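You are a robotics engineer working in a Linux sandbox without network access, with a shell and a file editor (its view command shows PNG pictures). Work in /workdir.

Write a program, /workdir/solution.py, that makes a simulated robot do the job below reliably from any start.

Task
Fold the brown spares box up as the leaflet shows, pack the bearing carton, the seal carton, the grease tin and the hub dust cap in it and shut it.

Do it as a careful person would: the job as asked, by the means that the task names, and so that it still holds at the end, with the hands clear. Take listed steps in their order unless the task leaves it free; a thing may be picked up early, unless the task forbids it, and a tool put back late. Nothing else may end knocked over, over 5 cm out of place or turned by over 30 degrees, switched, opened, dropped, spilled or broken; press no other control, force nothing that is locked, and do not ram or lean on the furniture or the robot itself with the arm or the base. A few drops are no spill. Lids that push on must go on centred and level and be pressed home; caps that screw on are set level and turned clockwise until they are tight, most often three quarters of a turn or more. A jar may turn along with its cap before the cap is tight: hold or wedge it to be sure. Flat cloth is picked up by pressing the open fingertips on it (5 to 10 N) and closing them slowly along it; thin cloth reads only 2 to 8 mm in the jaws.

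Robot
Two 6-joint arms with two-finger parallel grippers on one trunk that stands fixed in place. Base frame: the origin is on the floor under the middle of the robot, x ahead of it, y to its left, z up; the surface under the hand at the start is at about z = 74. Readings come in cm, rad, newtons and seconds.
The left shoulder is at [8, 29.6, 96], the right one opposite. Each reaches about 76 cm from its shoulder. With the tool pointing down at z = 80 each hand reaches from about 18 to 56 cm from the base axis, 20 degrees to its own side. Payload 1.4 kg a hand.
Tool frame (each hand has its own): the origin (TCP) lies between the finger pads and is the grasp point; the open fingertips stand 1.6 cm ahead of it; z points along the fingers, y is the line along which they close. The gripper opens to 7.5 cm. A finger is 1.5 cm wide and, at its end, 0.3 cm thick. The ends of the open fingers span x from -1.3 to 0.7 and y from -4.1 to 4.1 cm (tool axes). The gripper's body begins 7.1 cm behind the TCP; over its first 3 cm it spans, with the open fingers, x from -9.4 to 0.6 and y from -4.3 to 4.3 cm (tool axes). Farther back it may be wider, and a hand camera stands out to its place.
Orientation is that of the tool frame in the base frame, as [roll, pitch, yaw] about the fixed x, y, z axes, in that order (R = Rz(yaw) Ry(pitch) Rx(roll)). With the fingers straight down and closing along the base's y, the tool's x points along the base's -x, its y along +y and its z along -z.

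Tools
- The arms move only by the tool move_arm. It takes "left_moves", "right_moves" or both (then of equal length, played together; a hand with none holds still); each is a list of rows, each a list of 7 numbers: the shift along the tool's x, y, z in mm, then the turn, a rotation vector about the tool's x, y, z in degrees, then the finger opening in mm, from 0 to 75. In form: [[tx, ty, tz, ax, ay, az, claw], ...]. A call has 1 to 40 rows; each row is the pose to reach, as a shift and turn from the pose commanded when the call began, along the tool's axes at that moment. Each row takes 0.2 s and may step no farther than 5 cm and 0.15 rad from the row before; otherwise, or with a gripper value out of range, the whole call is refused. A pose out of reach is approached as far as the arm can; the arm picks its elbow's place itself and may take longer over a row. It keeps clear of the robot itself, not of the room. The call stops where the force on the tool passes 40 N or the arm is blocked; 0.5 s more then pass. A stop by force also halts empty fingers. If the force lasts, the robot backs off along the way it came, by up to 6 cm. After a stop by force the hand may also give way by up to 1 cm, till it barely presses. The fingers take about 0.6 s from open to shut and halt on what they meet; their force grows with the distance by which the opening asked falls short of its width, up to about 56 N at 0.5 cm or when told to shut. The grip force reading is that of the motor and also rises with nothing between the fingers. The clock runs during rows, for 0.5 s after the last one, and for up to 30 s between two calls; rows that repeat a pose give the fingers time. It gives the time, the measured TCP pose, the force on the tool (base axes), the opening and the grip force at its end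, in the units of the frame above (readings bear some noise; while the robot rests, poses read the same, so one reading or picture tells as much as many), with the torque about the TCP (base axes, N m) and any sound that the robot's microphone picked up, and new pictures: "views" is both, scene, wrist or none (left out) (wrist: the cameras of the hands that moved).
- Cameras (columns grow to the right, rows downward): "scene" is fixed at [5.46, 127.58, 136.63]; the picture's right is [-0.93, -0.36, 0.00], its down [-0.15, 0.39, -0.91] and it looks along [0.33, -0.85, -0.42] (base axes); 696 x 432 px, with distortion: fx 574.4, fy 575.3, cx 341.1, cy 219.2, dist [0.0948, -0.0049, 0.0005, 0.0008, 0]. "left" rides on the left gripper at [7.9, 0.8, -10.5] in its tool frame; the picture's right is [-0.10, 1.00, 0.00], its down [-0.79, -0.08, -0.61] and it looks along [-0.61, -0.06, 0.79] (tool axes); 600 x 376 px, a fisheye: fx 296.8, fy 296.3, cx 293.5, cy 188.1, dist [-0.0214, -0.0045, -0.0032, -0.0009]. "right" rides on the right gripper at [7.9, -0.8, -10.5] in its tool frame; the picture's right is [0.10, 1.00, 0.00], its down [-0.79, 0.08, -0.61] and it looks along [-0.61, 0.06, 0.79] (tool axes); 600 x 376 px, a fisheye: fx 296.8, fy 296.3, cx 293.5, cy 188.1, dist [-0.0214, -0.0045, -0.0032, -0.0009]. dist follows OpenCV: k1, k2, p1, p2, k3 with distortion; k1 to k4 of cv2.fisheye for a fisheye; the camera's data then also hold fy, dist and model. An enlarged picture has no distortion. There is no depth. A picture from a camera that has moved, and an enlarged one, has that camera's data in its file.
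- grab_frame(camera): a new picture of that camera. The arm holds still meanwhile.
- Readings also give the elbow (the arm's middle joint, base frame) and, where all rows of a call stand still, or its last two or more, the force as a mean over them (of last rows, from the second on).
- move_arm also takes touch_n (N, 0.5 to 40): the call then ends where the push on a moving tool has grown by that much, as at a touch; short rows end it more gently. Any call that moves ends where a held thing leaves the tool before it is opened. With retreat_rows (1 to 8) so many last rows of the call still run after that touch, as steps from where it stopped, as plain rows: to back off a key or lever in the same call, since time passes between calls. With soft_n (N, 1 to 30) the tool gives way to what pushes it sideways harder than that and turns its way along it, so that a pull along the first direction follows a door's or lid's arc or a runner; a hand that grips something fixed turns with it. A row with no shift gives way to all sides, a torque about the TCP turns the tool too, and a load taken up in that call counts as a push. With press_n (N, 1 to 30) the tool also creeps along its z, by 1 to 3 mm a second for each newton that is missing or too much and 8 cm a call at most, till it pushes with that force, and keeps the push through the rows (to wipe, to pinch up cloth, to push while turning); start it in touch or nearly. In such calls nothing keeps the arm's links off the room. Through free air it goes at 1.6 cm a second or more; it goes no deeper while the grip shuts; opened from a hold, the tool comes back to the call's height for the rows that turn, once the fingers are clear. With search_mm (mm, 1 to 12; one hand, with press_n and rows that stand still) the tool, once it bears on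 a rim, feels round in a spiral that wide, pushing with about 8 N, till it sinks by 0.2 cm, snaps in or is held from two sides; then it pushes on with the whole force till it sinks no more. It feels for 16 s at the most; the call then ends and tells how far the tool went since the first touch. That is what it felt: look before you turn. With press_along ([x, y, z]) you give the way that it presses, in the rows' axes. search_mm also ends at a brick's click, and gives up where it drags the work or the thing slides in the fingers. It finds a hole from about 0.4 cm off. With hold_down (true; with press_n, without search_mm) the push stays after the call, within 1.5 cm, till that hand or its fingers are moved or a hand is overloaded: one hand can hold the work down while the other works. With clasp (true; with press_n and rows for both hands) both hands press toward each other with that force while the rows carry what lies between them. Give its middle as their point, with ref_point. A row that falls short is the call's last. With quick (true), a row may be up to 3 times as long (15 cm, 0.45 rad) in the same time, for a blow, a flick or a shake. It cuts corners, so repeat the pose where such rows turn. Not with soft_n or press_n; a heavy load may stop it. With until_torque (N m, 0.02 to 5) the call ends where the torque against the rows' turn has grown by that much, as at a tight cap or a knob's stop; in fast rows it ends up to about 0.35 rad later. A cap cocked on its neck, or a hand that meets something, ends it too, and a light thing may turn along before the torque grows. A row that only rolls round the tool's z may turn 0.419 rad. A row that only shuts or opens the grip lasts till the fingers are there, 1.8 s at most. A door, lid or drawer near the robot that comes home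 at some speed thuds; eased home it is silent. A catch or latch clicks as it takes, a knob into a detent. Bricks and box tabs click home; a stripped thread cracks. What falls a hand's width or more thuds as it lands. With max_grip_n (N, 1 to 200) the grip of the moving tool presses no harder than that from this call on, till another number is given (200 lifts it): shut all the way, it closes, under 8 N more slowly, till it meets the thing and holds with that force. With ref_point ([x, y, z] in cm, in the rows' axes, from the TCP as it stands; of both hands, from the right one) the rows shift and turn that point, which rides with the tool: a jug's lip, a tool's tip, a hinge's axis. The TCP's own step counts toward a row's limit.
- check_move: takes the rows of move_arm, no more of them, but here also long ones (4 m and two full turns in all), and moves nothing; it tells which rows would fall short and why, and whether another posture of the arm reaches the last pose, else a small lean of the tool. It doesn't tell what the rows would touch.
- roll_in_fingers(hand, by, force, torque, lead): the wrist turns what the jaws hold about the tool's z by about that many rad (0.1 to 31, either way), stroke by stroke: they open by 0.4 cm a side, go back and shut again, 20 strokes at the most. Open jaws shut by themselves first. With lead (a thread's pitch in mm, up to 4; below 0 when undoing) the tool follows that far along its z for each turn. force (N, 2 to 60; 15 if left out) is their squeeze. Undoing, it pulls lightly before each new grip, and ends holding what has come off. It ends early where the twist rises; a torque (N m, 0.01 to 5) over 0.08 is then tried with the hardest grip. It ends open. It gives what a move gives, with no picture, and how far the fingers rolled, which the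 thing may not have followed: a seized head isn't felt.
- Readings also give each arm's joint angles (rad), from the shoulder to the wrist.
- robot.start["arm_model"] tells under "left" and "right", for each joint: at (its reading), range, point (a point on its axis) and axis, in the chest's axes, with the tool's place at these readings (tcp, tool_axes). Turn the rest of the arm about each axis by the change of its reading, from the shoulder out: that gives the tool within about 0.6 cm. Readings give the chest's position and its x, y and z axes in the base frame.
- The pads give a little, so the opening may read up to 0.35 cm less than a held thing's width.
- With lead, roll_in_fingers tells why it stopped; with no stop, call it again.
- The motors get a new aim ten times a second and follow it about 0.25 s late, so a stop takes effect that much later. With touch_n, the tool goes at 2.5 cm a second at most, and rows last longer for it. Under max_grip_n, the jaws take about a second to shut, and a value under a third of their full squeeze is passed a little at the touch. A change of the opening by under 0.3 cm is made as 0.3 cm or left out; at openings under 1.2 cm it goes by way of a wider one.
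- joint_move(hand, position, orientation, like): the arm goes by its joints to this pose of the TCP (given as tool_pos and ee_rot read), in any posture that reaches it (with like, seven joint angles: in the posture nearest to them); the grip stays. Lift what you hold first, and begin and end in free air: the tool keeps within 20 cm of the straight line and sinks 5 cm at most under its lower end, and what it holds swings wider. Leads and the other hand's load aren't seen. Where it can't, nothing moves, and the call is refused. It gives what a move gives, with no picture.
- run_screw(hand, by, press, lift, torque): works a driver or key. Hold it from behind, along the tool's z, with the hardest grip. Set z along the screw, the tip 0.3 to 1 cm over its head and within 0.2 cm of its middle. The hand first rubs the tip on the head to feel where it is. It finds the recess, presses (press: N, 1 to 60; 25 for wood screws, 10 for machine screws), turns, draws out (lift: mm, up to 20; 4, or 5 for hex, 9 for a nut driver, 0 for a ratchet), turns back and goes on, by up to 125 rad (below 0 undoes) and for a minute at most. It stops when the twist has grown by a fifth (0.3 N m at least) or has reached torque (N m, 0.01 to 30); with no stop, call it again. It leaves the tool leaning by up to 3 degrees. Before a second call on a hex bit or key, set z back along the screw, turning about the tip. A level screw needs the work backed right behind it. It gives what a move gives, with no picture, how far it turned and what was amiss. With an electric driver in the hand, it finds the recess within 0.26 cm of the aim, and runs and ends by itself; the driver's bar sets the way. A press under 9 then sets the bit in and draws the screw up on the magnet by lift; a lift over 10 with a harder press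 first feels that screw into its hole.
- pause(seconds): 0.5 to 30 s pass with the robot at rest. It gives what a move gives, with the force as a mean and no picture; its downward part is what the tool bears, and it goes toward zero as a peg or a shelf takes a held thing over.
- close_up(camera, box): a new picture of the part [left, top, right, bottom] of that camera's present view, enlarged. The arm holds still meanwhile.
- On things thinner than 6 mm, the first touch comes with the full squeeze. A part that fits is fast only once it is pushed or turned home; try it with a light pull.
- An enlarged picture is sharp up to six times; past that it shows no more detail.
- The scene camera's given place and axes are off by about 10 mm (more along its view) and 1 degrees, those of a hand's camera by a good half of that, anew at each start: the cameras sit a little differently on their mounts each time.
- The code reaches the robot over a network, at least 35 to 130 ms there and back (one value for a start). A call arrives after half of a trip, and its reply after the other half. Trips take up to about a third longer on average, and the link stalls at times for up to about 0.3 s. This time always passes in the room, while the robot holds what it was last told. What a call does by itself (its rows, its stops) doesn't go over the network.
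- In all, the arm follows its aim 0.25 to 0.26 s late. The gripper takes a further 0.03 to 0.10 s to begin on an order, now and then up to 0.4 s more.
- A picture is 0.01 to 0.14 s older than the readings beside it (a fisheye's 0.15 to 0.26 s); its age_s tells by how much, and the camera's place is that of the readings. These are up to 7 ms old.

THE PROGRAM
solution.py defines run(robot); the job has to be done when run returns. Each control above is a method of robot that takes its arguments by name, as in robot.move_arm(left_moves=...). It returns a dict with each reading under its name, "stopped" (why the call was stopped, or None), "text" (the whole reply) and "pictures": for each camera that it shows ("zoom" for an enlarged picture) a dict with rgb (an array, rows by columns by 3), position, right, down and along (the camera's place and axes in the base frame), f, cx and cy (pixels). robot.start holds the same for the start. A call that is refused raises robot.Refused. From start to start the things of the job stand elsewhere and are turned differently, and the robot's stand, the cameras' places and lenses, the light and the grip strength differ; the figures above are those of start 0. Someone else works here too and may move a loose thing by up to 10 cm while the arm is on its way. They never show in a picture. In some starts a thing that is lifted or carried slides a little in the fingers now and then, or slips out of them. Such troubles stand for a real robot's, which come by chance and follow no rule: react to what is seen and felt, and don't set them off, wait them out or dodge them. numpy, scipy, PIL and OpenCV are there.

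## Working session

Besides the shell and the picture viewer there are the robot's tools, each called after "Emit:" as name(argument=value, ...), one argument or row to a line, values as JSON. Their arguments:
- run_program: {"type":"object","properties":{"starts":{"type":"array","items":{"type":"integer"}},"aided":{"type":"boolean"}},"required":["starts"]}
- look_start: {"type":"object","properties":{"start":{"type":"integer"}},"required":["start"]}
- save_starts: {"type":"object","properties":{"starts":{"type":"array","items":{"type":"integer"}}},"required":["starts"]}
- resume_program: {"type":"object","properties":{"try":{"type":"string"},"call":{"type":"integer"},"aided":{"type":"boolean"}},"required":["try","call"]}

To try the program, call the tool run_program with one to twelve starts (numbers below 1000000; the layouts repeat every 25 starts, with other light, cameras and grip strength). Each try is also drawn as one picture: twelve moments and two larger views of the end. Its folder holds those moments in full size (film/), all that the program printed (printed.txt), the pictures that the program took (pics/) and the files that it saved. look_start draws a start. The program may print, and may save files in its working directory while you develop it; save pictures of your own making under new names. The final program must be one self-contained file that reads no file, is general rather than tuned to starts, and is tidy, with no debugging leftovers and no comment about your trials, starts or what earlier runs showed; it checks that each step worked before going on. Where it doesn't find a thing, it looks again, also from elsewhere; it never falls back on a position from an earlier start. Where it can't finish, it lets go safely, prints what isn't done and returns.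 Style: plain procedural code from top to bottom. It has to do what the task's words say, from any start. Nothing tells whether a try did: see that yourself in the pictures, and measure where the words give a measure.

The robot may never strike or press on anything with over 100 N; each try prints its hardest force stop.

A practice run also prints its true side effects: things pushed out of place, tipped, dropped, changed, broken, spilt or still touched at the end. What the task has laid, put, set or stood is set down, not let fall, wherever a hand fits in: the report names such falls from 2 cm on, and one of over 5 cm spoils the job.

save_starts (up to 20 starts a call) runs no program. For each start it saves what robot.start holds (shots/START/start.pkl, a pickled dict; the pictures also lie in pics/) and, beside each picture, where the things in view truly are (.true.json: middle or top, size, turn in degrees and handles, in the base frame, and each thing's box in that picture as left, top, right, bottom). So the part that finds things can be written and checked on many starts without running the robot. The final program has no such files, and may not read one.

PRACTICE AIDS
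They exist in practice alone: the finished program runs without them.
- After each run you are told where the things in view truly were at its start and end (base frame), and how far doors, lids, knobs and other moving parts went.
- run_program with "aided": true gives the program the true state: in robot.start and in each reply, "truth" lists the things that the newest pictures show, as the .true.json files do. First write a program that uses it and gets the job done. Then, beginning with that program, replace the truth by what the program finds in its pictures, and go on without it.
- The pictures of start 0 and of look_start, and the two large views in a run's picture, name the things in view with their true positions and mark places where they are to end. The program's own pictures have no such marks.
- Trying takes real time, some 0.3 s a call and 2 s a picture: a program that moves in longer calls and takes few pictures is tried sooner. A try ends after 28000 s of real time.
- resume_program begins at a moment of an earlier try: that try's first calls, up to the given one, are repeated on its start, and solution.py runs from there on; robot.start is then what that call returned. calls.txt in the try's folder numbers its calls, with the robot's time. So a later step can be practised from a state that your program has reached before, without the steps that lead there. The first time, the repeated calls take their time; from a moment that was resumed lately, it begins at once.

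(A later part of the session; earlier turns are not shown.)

```bash
cd /workdir && cat src/a_arm.py
```

```text
"""Fold the brown spares box as its leaflet shows, pack the four parts and shut it.

Lengths are in cm. The box frame has its origin on the table under the middle of the floor panel,
y toward the lid and x toward the side wall that is nearer to the robot. It is left-handed when the
lid lies to the robot's left, so that both cases are the same with the hands swapped.
"""
import re
from itertools import product

import cv2
import numpy as np
from scipy.ndimage import gaussian_filter, map_coordinates, median_filter
from scipy.optimize import least_squares
from scipy.spatial import cKDTree
from scipy.spatial.distance import cdist
from scipy.spatial.transform import Rotation

TABLE, BODY_FRONT, BODY_TOP, FAR_LIMIT = 74.0, 15.5, 89.5, 70.0
HANDS = ("left", "right")
SIDE = {"left": 1, "right": -1}
OTHER = {"left": "right", "right": "left"}
STATE = {}
ARM = {}


class Failed(Exception):
    """A step could not be done."""


# ---------------------------------------------------------------- geometry

def turn(vector):
    return cv2.Rodrigues(np.asarray(vector, float))[0]


def turn_vector(matrix):
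    return Rotation.from_matrix(matrix).as_rotvec()


def about(axis, degrees):
    return turn(unit(axis) * np.radians(degrees))


def unit(vector):
    return np.asarray(vector, float) / np.linalg.norm(vector)


def pose(position, rotation=np.eye(3)):
    matrix = np.eye(4)
    matrix[:3, :3], matrix[:3, 3] = rotation, position
    return matrix


def nudge(six):
    return pose(six[:3], turn(six[3:]))


def inverse(matrix):
    return pose(-matrix[:3, :3].T @ matrix[:3, 3], matrix[:3, :3].T)


def carry(matrix, points):
    return np.asarray(points, float) @ matrix[:3, :3].T + matrix[:3, 3]


def blend(a, b, share):
    return pose(a[:3, 3] + share * (b[:3, 3] - a[:3, 3]),
                a[:3, :3] @ turn(share * turn_vector(a[:3, :3].T @ b[:3, :3])))


def raised(tool, height):
    return pose(height * Z) @ tool


def backed(tool, distance):
    return tool @ pose(-distance * Z)


def gap(a, b):
    """Distance and angle (rad) between two poses."""
    return np.linalg.norm(a[:3, 3] - b[:3, 3]), np.linalg.norm(turn_vector(a[:3, :3].T @ b[:3, :3]))


def on_table(x, y, yaw):
    return pose([x, y, TABLE], about(Z, yaw))


def wrap(degrees):
    return (degrees + 180) % 360 - 180


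X, Y, Z = np.eye(3)
DOWN = np.diag([-1.0, 1.0, -1.0])

# ---------------------------------------------------------------- arm model

JOINT_RANGE = np.array([[-2.58, 3.01], [-1.53, 2.05], [0.45, 3.05], [-1.535, 1.535], [0.04, 3.1], [-2.059, 2.059]])
STIFFNESS = np.array([80.0, 80.0, 80.0, 10.0, 10.0, 10.0])
MOST_TRAIL = 13.8  # the arm counts as blocked when the tool trails its command by 15 cm
# Expected size of each error of an arm: foot (6), joint zeros (6), hand on the wrist (6), play (6), sag (6).
ERROR_SIZE = np.r_[[0.5] * 3, [0.012] * 3, [0.012] * 6, [1.2] * 3, [0.06] * 3, [0.002] * 6,
                   0.0, 0.002, 0.002, 0.012, 0.012, 0.0] + 1e-6
# Balls (x, y, z, radius) that hold the hand behind its fingers, in the tool frame.
HAND_BALLS = np.array([(x, y, -7.8, 1.3) for x in (-0.8, -4.4, -8) for y in (-4, -1.4, 1.4, 4)] +
                      [(-4.4, 0, -10, 3), (-4.4, 0, -13.3, 3), (-4.4, 0, -16.6, 3.8), (1.5, 0, -11, 1.8), (4.8, 0, -11.2, 1.6),
                       (8.3, 0, -11.5, 1.8)])


def joint_lines(hand):
    """A point on each joint's axis, the axis and the joint's reading with the upper arm upright and the tool down."""
    s = SIDE[hand]
    return [((6, 30 * s, 92), -s * Z, 0), ((8, 30 * s, 96), Y, 0), ((8, 30 * s, 122.4), Y, np.pi / 2),
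            ((32.5, 30 * s, 128.4), Y, np.pi / 2), ((32.5, 30 * s, 121), s * X, np.pi / 2), ((32.5, 30 * s, 117.5), s * Z, 0)]


def chain(hand, q):
    """Tool pose and joint axes (point, direction) of the ideal arm."""
    link, axes = np.eye(4), []
    for (point, axis, zero), angle in zip(joint_lines(hand), q):
        axes.append((carry(link, point), link[:3, :3] @ axis))
        rotation = turn(axis * (angle - zero))
        link = link @ pose(point - rotation @ point, rotation)
    return link @ pose([28.1, 30 * SIDE[hand], 104.37], DOWN), axes


def joint_angles(hand, tool):
    """Joint angles of the ideal arm for a tool pose; the elbow is stretched where it is too far."""
    s = SIDE[hand]
    wrist = carry(tool, [-4.4, 0, -16.63]) - [6, 30 * s, 96]
    heading = np.arctan2(wrist[1], wrist[0])
    back = turn(-heading * Z)
    wrist, x, z = back @ wrist, back @ tool[:3, 0], back @ tool[:3, 2]
    link = unit([z[0], 0, z[2]])
    reach = wrist - 7.4 * link - 2 * X
    upper, fore = 26.4, np.hypot(24.5, 6)
    bend = np.arccos(np.clip((reach[0] ** 2 + reach[2] ** 2 - upper ** 2 - fore ** 2) / (2 * upper * fore), -1, 1))
    q2 = np.arctan2(reach[0], reach[2]) - np.arctan2(fore * np.sin(bend), upper + fore * np.cos(bend))
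    q3 = bend + np.arctan2(6, 24.5)
    q4 = np.arctan2(link[0], link[2]) % (2 * np.pi) - q2 - q3
    x0 = np.array([link[2], 0, -link[0]])
    return np.array([-s * heading, q2, q3, q4, np.pi / 2 + s * np.arcsin(z[1]),
                     -s * np.arctan2(x @ np.cross(z, x0), x @ x0)])


def slack(q):
    """How far the joints are from their ends (rad)."""
    return min(np.min(q - JOINT_RANGE[:, 0]), np.min(JOINT_RANGE[:, 1] - q))


def bearing(hand, point):
    return np.degrees(np.arctan2(point[1] - 30 * SIDE[hand], point[0] - 6))


def span(hand, point):
    return np.hypot(point[0] - 6, point[1] - 30 * SIDE[hand])


def gravity_load(tool, axes):
    wrist = carry(tool, [-4.4, 0, -16.63])
    masses = [((axes[1][0] + axes[2][0]) / 2, 1.4, 2), ((axes[2][0] + axes[3][0]) / 2, 1.0, 3),
              ((axes[3][0] + wrist) / 2, 0.45, 4), (wrist + 5 * tool[:3, 2], 1.0, 6)]
    return np.array([sum(0.0981 * mass * ((at[0] - point[0]) * axis[1] - (at[1] - point[1]) * axis[0])
                         for at, mass, link in masses if link > j) for j, (point, axis) in enumerate(axes)])


def leverage(hand, q, point):
    """Joint torques (N m) for each newton along the base axes at a point of the tool."""
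    tool, axes = chain(hand, q)
    return np.array([np.cross(axis, carry(tool, point) - at) for at, axis in axes]) / 100


def give(hand, q, point, push):
    """How far the joints (rad) and the tool (cm) give way when a point of the tool pushes with a force."""
    bend = leverage(hand, q, point) @ push / STIFFNESS
    return bend, gap(chain(hand, q)[0], chain(hand, q + bend)[0])[0]


def true_tool(hand, q, lean, errors=None):
    """Where the tool really is at joint readings q, the joints having last moved the way of lean."""
    e = ARM[hand]["errors"] if errors is None else errors
    foot, wrist = pose([6, 30 * SIDE[hand], 92]), pose([-4.4, 0, -12])
    bent = q + e[6:12] + (e[18:24] - 0.002) * lean + e[24:30] * gravity_load(*chain(hand, q))
    return foot @ nudge(e[:6]) @ inverse(foot) @ chain(hand, bent)[0] @ wrist @ nudge(e[12:18]) @ inverse(wrist)


def solve(hand, target):
    """Joint readings at which the real tool is at the target."""
    ideal = target @ ARM[hand]["warp"]
    for _ in range(3):
        q = joint_angles(hand, ideal)
        ARM[hand]["warp"] = inverse(true_tool(hand, q, 0)) @ chain(hand, q)[0]
        ideal = target @ ARM[hand]["warp"]
    return joint_angles(hand, ideal)


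def read_tool(hand):
    reading = STATE["reading"]
    return pose(reading[hand + "_tool_pos"], Rotation.from_euler("xyz", reading[hand + "_ee_rot"]).as_matrix())


def read_joints(hand):
    return joint_angles(hand, read_tool(hand))


def read_lean(hand):
    return np.tanh((joint_angles(hand, ARM[hand]["command"]) - read_joints(hand)) / 0.006)


def tool_now(hand):
    return true_tool(hand, read_joints(hand), read_lean(hand))


def opening(hand):
    return STATE["reading"][hand + "_opening"]


# ---------------------------------------------------------------- motion

def call(name, **arguments):
    try:
        reply = getattr(STATE["robot"], name)(**arguments)
    except STATE["robot"].Refused as refusal:
        raise Failed(f"{name} was refused: {refusal}")
    if "time_s" in reply:
        STATE["reading"] = reply
    STATE["clicks"] += sum(line.count("click") for line in re.findall(r"heard:.*", reply["text"]))
    return reply


def start_arms(robot):
    STATE.update(robot=robot, reading=robot.start, clicks=0)
    for hand in HANDS:
        ARM[hand] = dict(errors=np.zeros(30), warp=np.eye(4), command=read_tool(hand), aim=read_tool(hand),
                         q=read_joints(hand), lean=np.zeros(6), grip=10 * min(opening(hand), 7.5),
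                         push=np.zeros(3), touch=1.6 * Z, load=np.zeros((0, 4)),
                         friction=np.array([0.005, 0.016, 0.012, 0.011, 0.009, 0.009]), lost=False, stops=0)


def play(tracks, may_stop=False, **options):
    """Run joint tracks {hand: [(q, grip, push), ...]}, one row per entry, leading each joint by its friction and load."""
    length = max(len(track) for track in tracks.values())
    rows = {}
    for hand, track in tracks.items():
        arm, rows[hand] = ARM[hand], []
        for q, grip, push in track + track[-1:] * (length - len(track)):
            arm["lean"] = np.clip(arm["lean"] + (q - arm["q"]) / 0.002, -1, 1)
            arm["q"], arm["grip"], arm["push"] = q, grip, push
            led = q + (arm["friction"] + 0.002 - arm["errors"][18:24]) * arm["lean"]
            if push.any():
                bend, trail = give(hand, q, arm["touch"], push)
                led = led + bend * min(1, MOST_TRAIL / trail)
            rows[hand].append((chain(hand, np.clip(led, *JOINT_RANGE.T))[0], grip))
        arm["row"] = rows[hand][-1]
    done = 0
    while done < length:
        for hand in HANDS:  # a stop also ends the push of the hand that holds the work down
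            if hand not in rows and ARM[hand]["push"].any() and gap(ARM[hand]["command"], ARM[hand]["row"][0])[0] > 0.1:
                rows[hand] = [ARM[hand]["row"]] * length
        steps, reached, at = {hand: [] for hand in rows}, [], {hand: ARM[hand]["command"] for hand in rows}
        for i in range(done, length):
            parts = int(max(max(np.divide(gap(at[hand], rows[hand][i][0]), (4.8, 0.145))) for hand in rows)) + 1
            reached += [i] * (parts - 1) + [i + 1]
            for hand in rows:
                goal, grip = rows[hand][i]
                steps[hand] += [(blend(at[hand], goal, (k + 1) / parts), grip) for k in range(parts)]
                at[hand] = goal
        moves = {}
        for hand in steps:
            shifts = [(inverse(ARM[hand]["command"]) @ goal, grip) for goal, grip in steps[hand][:40]]
            moves[hand + "_moves"] = [[*map(float, 10 * shift[:3, 3]), *map(float, np.degrees(turn_vector(shift[:3, :3]))),
                                       float(grip)] for shift, grip in shifts]
            ARM[hand]["command"] = steps[hand][:40][-1][0]
        reply = call("move_arm", views="none", **moves, **options)
        done, stop = reached[:40][-1], reply["stopped"] or ""
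        if stop or "out of reach" in reply["text"]:
            print("cut short:", stop or reply["text"][:300])  # dev
            for hand in HANDS if stop else steps:
                ARM[hand].update(command=read_tool(hand), lost=True)
            row = re.search(r"row (\d+)", stop)
            if "held thing left" in stop and row:
                done = reached[min(int(row[1]), len(reached)) - 1]
                continue
            for hand in tracks:
                ARM[hand]["stops"] += np.linalg.norm(ARM[hand]["push"]) > 20 and "force" in stop
                ARM[hand].update(aim=tool_now(hand), q=read_joints(hand), push=np.zeros(3))
            if may_stop:
                return
            raise Failed("a move was cut short: " + (stop or "out of reach"))


def find_command(hand):
    """After a stop the commanded pose is known only roughly: set it anew, in free air."""
    if ARM[hand]["lost"]:
        command = ARM[hand]["command"]
        call("joint_move", hand=hand, position=command[:3, 3].tolist(),
             orientation=Rotation.from_matrix(command[:3, :3]).as_euler("xyz").tolist())
        ARM[hand]["lost"] = False


def go(paths, speed=8.0, rest=0, **options):
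    """Follow straight lines through {hand: [pose or (pose, grip, push), ...]} at speed cm/s, the hands in step."""
    tracks = {hand: [] for hand in paths}
    now = {hand: (ARM[hand]["aim"], ARM[hand]["grip"], ARM[hand]["push"]) for hand in paths}
    for i in range(max(map(len, paths.values()))):
        goals = {}
        for hand, path in paths.items():
            goal = path[min(i, len(path) - 1)]
            goal = goal if isinstance(goal, tuple) else (goal,)
            goals[hand] = goal + now[hand][len(goal):]
        lengths = [max(*np.multiply(gap(now[hand][0], goal), (1, 14)), abs(grip - now[hand][1]) / 20,
                       np.linalg.norm(push - now[hand][2]) / 8) for hand, (goal, grip, push) in goals.items()]
        count = max(1, int(np.ceil(max(lengths) / (0.2 * speed) - 1e-6)))
        for hand, (goal, grip, push) in goals.items():
            for share in np.arange(1, count + 1) / count:
                q = solve(hand, blend(now[hand][0], goal, share))
                if slack(q) < -0.12:
                    raise Failed(f"the {hand} hand is at the end of its reach")
                tracks[hand].append((q, now[hand][1] + share * (grip - now[hand][1]), now[hand][2] + share * (push - now[hand][2])))
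        now = goals
    for hand in paths:
        ARM[hand]["aim"] = now[hand][0]
    play({hand: track + track[-1:] * rest for hand, track in tracks.items()}, **options)


def finger_balls(width):
    """Balls (x, y, z, radius) that hold the fingers at an opening, in the tool frame."""
    one = np.array([(0, 0.3, 0.9, 0.8), (-0.3, 0.5, -1.2, 1), (-2.3, 0.4, -0.9, 0.8), (-0.5, 0.9, -3.5, 1.3),
                    (-4.4, 0.5, -2.9, 1.1), (-0.8, 1.1, -5.7, 1.5), (-4.4, 1.1, -5.5, 1.6), (-8, 1, -5.2, 1.5)])
    one[:, 1] += width / 2
    return np.vstack([one, one * [1, -1, 1, 1]])


def arm_balls(hand, track, width):
    """Centres (for each row of joint angles) and radii of balls that hold the arm and what it carries."""
    track = np.atleast_2d(track)
    link, links = np.eye(4), []
    for (point, axis, zero), angles in zip(joint_lines(hand), track.T):
        step = np.tile(np.eye(4), (len(track), 1, 1))
        step[:, :3, :3] = Rotation.from_rotvec(np.outer(angles - zero, axis)).as_matrix()
        step[:, :3, 3] = point - step[:, :3, :3] @ point
        link = link @ step
        links.append(link)
    s = SIDE[hand]
    hand_balls = np.vstack([finger_balls(width), HAND_BALLS, ARM[hand]["load"]])
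    tool = pose([28.1, 30 * s, 104.37], DOWN) @ inverse(ARM[hand]["warp"])
    parts = [(1, [(8, 30 * s, z, 4.8) for z in (109, 116, 122.4)]),
             (2, [(8 + 24.5 * share, 30 * s, 122.4 + 6 * share, 4) for share in np.linspace(0.2, 1, 6)]),
             (3, [(32.5, 30 * s, 124.5, 3.4), (35.5, 30 * s, 121, 4), (38.5, 30 * s, 121, 4)]),
             (5, np.c_[carry(tool, hand_balls[:, :3]), hand_balls[:, 3]])]
    centres = [np.einsum("nij,mj->nmi", links[i][:, :3], np.c_[np.array(balls)[:, :3], np.ones(len(balls))]) for i, balls in parts]
    return np.concatenate(centres, 1), np.concatenate([np.array(balls)[:, 3] for _, balls in parts])


def clearance(hand, track, width, things):
    """For each row of joint angles: the least distance to the things, the table, the robot's body and the other arm."""
    centres, radii = arm_balls(hand, track, width)
    others, other_radii = arm_balls(OTHER[hand], ARM[OTHER[hand]]["q"], ARM[OTHER[hand]]["grip"] / 10)
    arms = cdist(centres.reshape(-1, 3), others[0]) - other_radii
    body = np.hypot(np.maximum(centres[..., 0] - BODY_FRONT, 0), np.maximum(centres[..., 2] - BODY_TOP, 0))
    near = [things.query(centres, distance_upper_bound=9)[0] - 0.3, centres[..., 2] - TABLE + 1, body - 1,
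            FAR_LIMIT - centres[..., 0], arms.min(1).reshape(body.shape) - 1.5]
    return np.min(np.min(near, 0) - radii, 1)


def joint_track(stops, step):
    stops = np.array(stops)
    return np.vstack([np.linspace(a, b, int(np.abs(b - a).max() / step) + 1, endpoint=False)
                      for a, b in zip(stops, stops[1:])] + [stops[-1]])


def route(hand, goal, width):
    """Joint angles to pass on the way to a pose, the shortest found that keeps clear of everything."""
    things, random = cKDTree(obstacles()), np.random.default_rng(0)
    begin, end = ARM[hand]["q"], solve(hand, goal)
    if slack(end) < -0.02:
        raise Failed(f"a pose is out of the {hand} hand's reach")
    width = max(width, ARM[hand]["grip"] / 10)
    first, last = clearance(hand, [begin, end], width, things)

    def above(q, height):
        return joint_angles(hand, raised(chain(hand, q)[0], height))

    def spare(stops):
        track = joint_track(stops, 0.04)
        travel = 0.04 * np.arange(len(track))
        wanted = np.minimum(2.0, np.minimum(first + 5 * travel, last + 5 * travel[::-1]) - 0.3)
        return np.min(clearance(hand, track, width, things) - wanted)

    ways = [[begin, end]]
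    for up, down in product((0, 5, 12, 20), repeat=2):
        ways.append([begin, above(begin, up), above(end, down), end])
    for _ in range(400):
        up, down = random.choice((0, 5, 12), 2)
        middle = begin + random.uniform(0.2, 0.8) * (end - begin) + random.normal(0, (0.4, 0.3, 0.3, 0.4, 0.4, 0.6))
        ways.append([begin, above(begin, up), middle, above(end, down), end])
    ways = [way for way in ways if all(slack(q) > min(0.03, slack(begin), slack(end)) - 0.01 for q in way)]
    ways.sort(key=lambda way: np.linalg.norm(np.diff(way, axis=0) * (3, 3, 2, 1, 1, 0.5), axis=1).sum())
    best = (-99, None)
    for way in ways:
        best = max(best, (spare(way), way), key=lambda entry: entry[0])
        if best[0] >= 0:
            break
    if best[0] < 0: print(f"  route {hand} spare {best[0]:.1f} ends {first:.1f} {last:.1f}")  # dev
    if best[0] < -1.7:
        raise Failed(f"the {hand} arm found no free way")
    return best[1]


def swing(hand, goal, grip=None, rest=1):
    """Move freely to a pose, by the joints and round everything in the way."""
    find_command(hand)
    grip = ARM[hand]["grip"] if grip is None else grip
    track = joint_track(route(hand, goal, grip / 10), 0.09)
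    ends = [track[-1] + share * (track[-2] - track[-1]) for share in (0.4, 0.1)] + [track[-1]] * (1 + rest)
    ARM[hand]["aim"] = goal
    play({hand: [(q, grip, np.zeros(3)) for q in [*track[1:-1], *ends]]})
    if max(np.divide(gap(read_tool(hand), ARM[hand]["command"]), (3.5, 0.12))) > 1:
        print("  off its command", hand, np.round(gap(read_tool(hand), ARM[hand]["command"]), 2))  # dev
        ARM[hand]["lost"] = True
        find_command(hand)


def hand_pose(hand, tip, lean_out=0.0, lean_side=0.0, roll=0.0):
    """Fingertips at a point, turned in degrees from pointing down with the camera toward the shoulder."""
    rotation = about(Z, bearing(hand, tip)) @ about(Y, -lean_out) @ about(X, lean_side) @ about(Z, roll) @ DOWN
    return backed(pose(tip, rotation), 1.6)


def rest_pose(hand):
    return hand_pose(hand, [28, 38 * SIDE[hand], 98])


def to_rest(hand):
    if gap(ARM[hand]["aim"], rest_pose(hand))[0] > 2:
        swing(hand, rest_pose(hand), rest=0)


def back_off():
    """Stop pressing, loosen the grips and lift the hands clear of the work."""
    for hand in HANDS:
        ARM[hand].update(touch=1.6 * Z, load=np.zeros((0, 4)))
        tool = tool_now(hand)
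        if tool[2, 3] < TABLE + 22:
            grip = min(10 * opening(hand) + 15, 75)
            for path in ([(tool, grip, 0 * Z), tool, backed(tool, 4)], [raised(backed(tool, 4), 5)]):
                try:
                    go({hand: path}, speed=6)
                except Failed as failure:
                    print(failure)
```

View /tmp/montage.png

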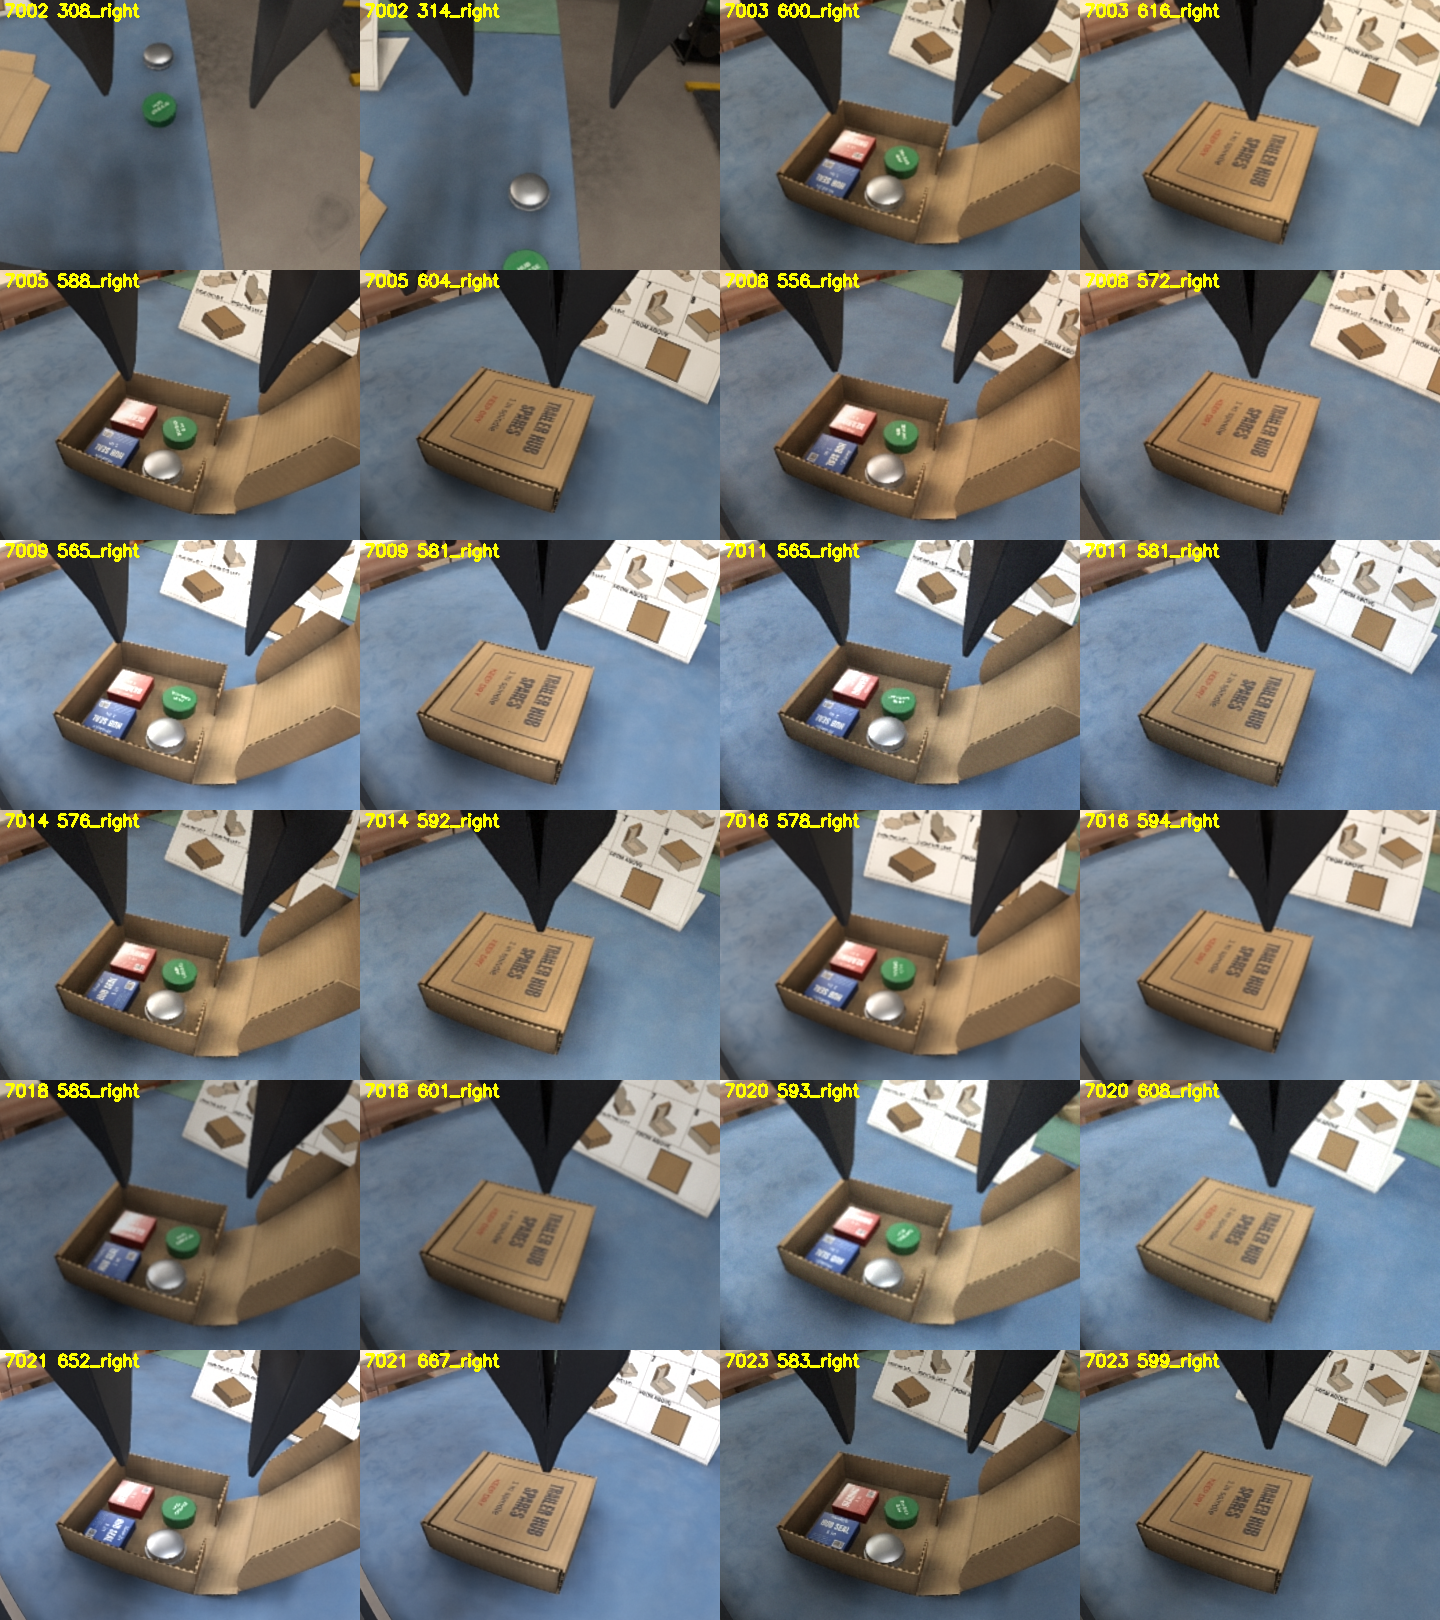

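```bash
cd /workdir && cat src/d_fold.py | sed -n 1,140p; ls | head -80; cat dev/L; cat dev/build.sh
```

```text
# ---------------------------------------------------------------- hand poses in the box frame

def aim_at(at, along, camera, point=(0, 0, 1.6)):
    """Pose of a tool that points along a way, its camera to one side and its point at a place (all box frame)."""
    z = unit(along)
    x = unit(camera - np.dot(camera, z) * z)
    return box_frame() @ pose(at, np.column_stack([x, BOX["mirror"] * np.cross(z, x), z])) @ pose(-np.asarray(point, float))


def slant(toward, degrees):
    """A way that leans from straight down toward a level way."""
    return np.sin(np.radians(degrees)) * unit(toward) - np.cos(np.radians(degrees)) * Z


def astride(way, at, tilt, point=(0, 0, 1.6)):
    """Pose of jaws that close across a crease, the fingers tilted outward over it and leaning along it."""
    along = slant(way["out"], tilt) * np.cos(np.radians(way["lean"])) + way["toward"] * np.sin(np.radians(way["lean"]))
    return aim_at(at + way["shift"] * way["toward"], along, -way["toward"], point)


def inner_tip(way, width):
    """The middle of the rounded end of the finger that is on the floor panel's side, in the tool frame."""
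    side = -np.sign(astride(way, 0 * Z, 0)[:3, 1] @ from_box(way["out"]))
    return np.array([0.5 * np.sign(way["lean"]), side * (width / 2 + 0.16), 1.44])


def outer_tip(way, width):
    return inner_tip(way, width) * [1, -1, 1]


def on_panel(name, angle, inside):
    """The point so far inside the free edge of a panel that is folded by the angle."""
    panel, angles = PANELS[name], dict.fromkeys(PANELS, 0.0)
    angles[name] = angle
    return carry(panel_frames(angles)[name], panel["crease"] + (panel["length"] - inside) * panel["out"])


def box_dots(but=None):
    frames = panel_frames(BOX["angles"])
    return np.vstack([carry(box_frame() @ frames[name], panel["dots"]) for name, panel in PANELS.items() if name != but])


def room(hand, tool, dots):
    """How well a pose suits an arm: the least of its margins to joint ends, the robot's body, the table and the dots."""
    q = solve(hand, tool)
    balls = np.vstack([HAND_BALLS, (-8.4, 0, -5.2, 1.5)])
    link = about(Z, -SIDE[hand] * np.degrees(q[0])) @ about(Y, np.degrees(sum(q[1:4]))) @ Z
    centres = np.vstack([carry(tool, balls[:, :3]), carry(tool, [-4.4, 0, -16.63]) - 7.4 * link])
    radii = np.r_[balls[:, 3], 3.5]
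    body = np.hypot(np.maximum(centres[:, 0] - BODY_FRONT, 0), np.maximum(centres[:, 2] - BODY_TOP, 0)) - radii
    things = cdist(centres, dots).min(1) - radii
    return min(25 * (slack(q) - 0.05), body.min() - 2, 5 * (np.min(centres[:, 2] - radii) - TABLE - 0.4), 4 * (things.min() - 0.4))


def best_way(name, spots, places, leans, press=0):
    """The hand, its side, lean and place along a crease that leave the most room at the spots (point, tilt) and can press."""
    out, best = PANELS[name]["out"], dict(margin=-99, score=-99)
    shifts = [box_frame(place) @ inverse(box_frame()) for place in places]
    dots = [carry(shift, box_dots(name)) for shift in shifts]
    aside = 4 if name.endswith("side") else 2 if name == "inner wall" else 3.5
    for hand, toward, lean, shift in product(HANDS, (np.cross(out, Z), np.cross(Z, out)), leans, (0, aside, -aside)):
        way = dict(hand=hand, out=out, toward=toward, lean=lean, shift=shift)
        q = joint_angles(hand, astride(way, *spots[-1]))
        cost, margin = 0.04 * abs(lean) + 0.1 * abs(shift) + 0.7 * give(hand, q, 1.6 * Z, -press * Z)[1], 6
        for (at, tilt), i in product(spots, range(len(places))):
            if margin - cost > best["score"]:
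                margin = min(margin, room(hand, shifts[i] @ astride(way, at, tilt), dots[i]))
        if margin - cost > best["score"]:
            best = dict(way, margin=margin, score=margin - cost)
    show(name, best)  # dev
    return best


def come_over(way, tool, grip):
    """Send the other hand to its rest, bring this one to a pose over the box and see that the box is still there."""
    if way.get("margin", 0) < -3:
        raise Failed("the panel is out of reach")
    to_rest(OTHER[way["hand"]])
    swing(way["hand"], tool, grip, rest=2)
    check_box(way["hand"])


def expect_card(hand):
    if not 0.08 < opening(hand) < 0.9:
        raise Failed(f"the {hand} hand missed the card")


def hold_down(hand, at, force, along, camera, check=False):
    """Press the shut fingertips on a point of the box and leave them there."""
    tool = aim_at(np.asarray(at, float), along, camera)
    swing(hand, raised(tool, 8), 0, rest=2)
    if check:
        check_box(hand)
    go({hand: [raised(tool, 1)]})
    go({hand: [tool] + [(tool, 0, -share * force * Z) for share in (0.3, 0.6, 1)]}, speed=4)


def let_go(hand):
    tool = ARM[hand]["aim"]
    go({hand: [(tool, 0, 0 * Z), raised(tool, 1), raised(backed(tool, 7), 1)]})


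# ---------------------------------------------------------------- sliding the box to where the hands reach a step best

SIDES = ("near side", "far side")
# Where the box lies (x, y, turn) for each step, for a lid that lies to the right.
STATIONS = FOR_SIDES, FOR_FRONT, FOR_WINGS, FOR_LID = (42, -3, 134), (40, 5.2, 167), (30.3, 18, 226), (39, 2.5, 202)


def change_to(station):
    """The slide and turn that bring the box to a station."""
    x, y, yaw = station
    change = np.array([x, y, yaw] if BOX["mirror"] > 0 else [x, -y, 180 - yaw]) - BOX["place"]
    return np.r_[change[:2], wrap(change[2])]


def swept_ground():
    """Points on the table that the box passes over on its way through all the stations."""
    stops = [BOX["place"]] + [BOX["place"] + change_to(station) for station in STATIONS]
    flat = np.vstack([panel["dots"] for panel in PANELS.values()])
    return cKDTree(np.vstack([carry(box_frame(place), flat)[:, :2] for a, b in zip(stops, stops[1:]) for place in np.linspace(a, b, 8)]))


def is_at(station):
    """Whether the box lies at a station. When something was just out of reach, it has to lie there more exactly."""
    change, share = change_to(station), 0.3 if STATE.pop("out of reach", False) else 1
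    return np.linalg.norm(change[:2]) < 2 * share and abs(change[2]) < 4.5 * share


def slide_flat(change):
    """Press a fingertip on each end of the flat blank and slide it along the table."""
    spots = [[(0, -17.7), (11.4, -12), (-11.4, -12), (0, -11.8)], [(0, 34), (-10.4, 26), (10.4, 26), (0, 28), (0, 20)]]
    dots, paths = box_dots(), {}
    for share in (1, 0.7, 0.4):
        places, paths = [BOX["place"] + part * change for part in np.linspace(0, share, 7)], {}
        for hand, choices in zip(BOX["hands"], spots):
            for spot in choices:
                tips = [carry(box_frame(place), (*spot, 0.3)) for place in places]
__pycache__
dev
pics
runs
shots
solution.py
src
start0
#!/usr/bin/env python3
# dev/L run first last : calls of a run
import sys,glob,pickle,numpy as np
sys.path.insert(0,'/workdir/dev')
from sol import *
d=pickle.load(open(glob.glob(f'/workdir/runs/{sys.argv[1]}*')[0]+'/log.pkl','rb'))
g=lambda v,n=1:' '.join(f'{x:.{n}f}' for x in v)
for e in d['log']:
    if int(sys.argv[2])<=e['n']<=int(sys.argv[3]) and 'time_s' in e['r'] and e['name']!='grab_frame':
        r=e['r']; F=inverse(on_table(*e['box']['place'])@np.diag([e['box']['mirror'],1,1,1])) if len(sys.argv)<5 else np.eye(4)
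        for h in HANDS:
            m=e['args'].get(h+'_moves')
            if m or e['args'].get('hand')==h:
                T,A=F@e['tool'][h],F@e['aim'][h]
                print(e['n'],f"t{r['time_s']:.0f}",h[0],len(m or []),'tip',g(carry(T,1.6*Z)),'aim',g(carry(A,1.6*Z)),'rot',g(np.degrees(turn_vector(T[:3,:3]@A[:3,:3].T)),0),'F',g(F[:3,:3]@r[h+'_wrist_force'],0),'o',r[h+'_opening'],'q',g(np.delete(r[h+'_joint angles'],2),2),(r['stopped'] or '')[:60])
#!/bin/bash
# build.sh ['python lines']  -> solution.py with dev hooks ; build.sh final -> clean
cd /workdir
if [ "$1" = final ]; then cat src/*.py | grep -v "# dev$" > solution.py; else (cat src/*.py dev/dbg.py; if [ -f "$1" ]; then cat "$1"; else echo "$1"; fi) > solution.py; fi
python3 -m py_compile solution.py && cat src/*.py | grep -v "# dev$" > dev/sol.py
```

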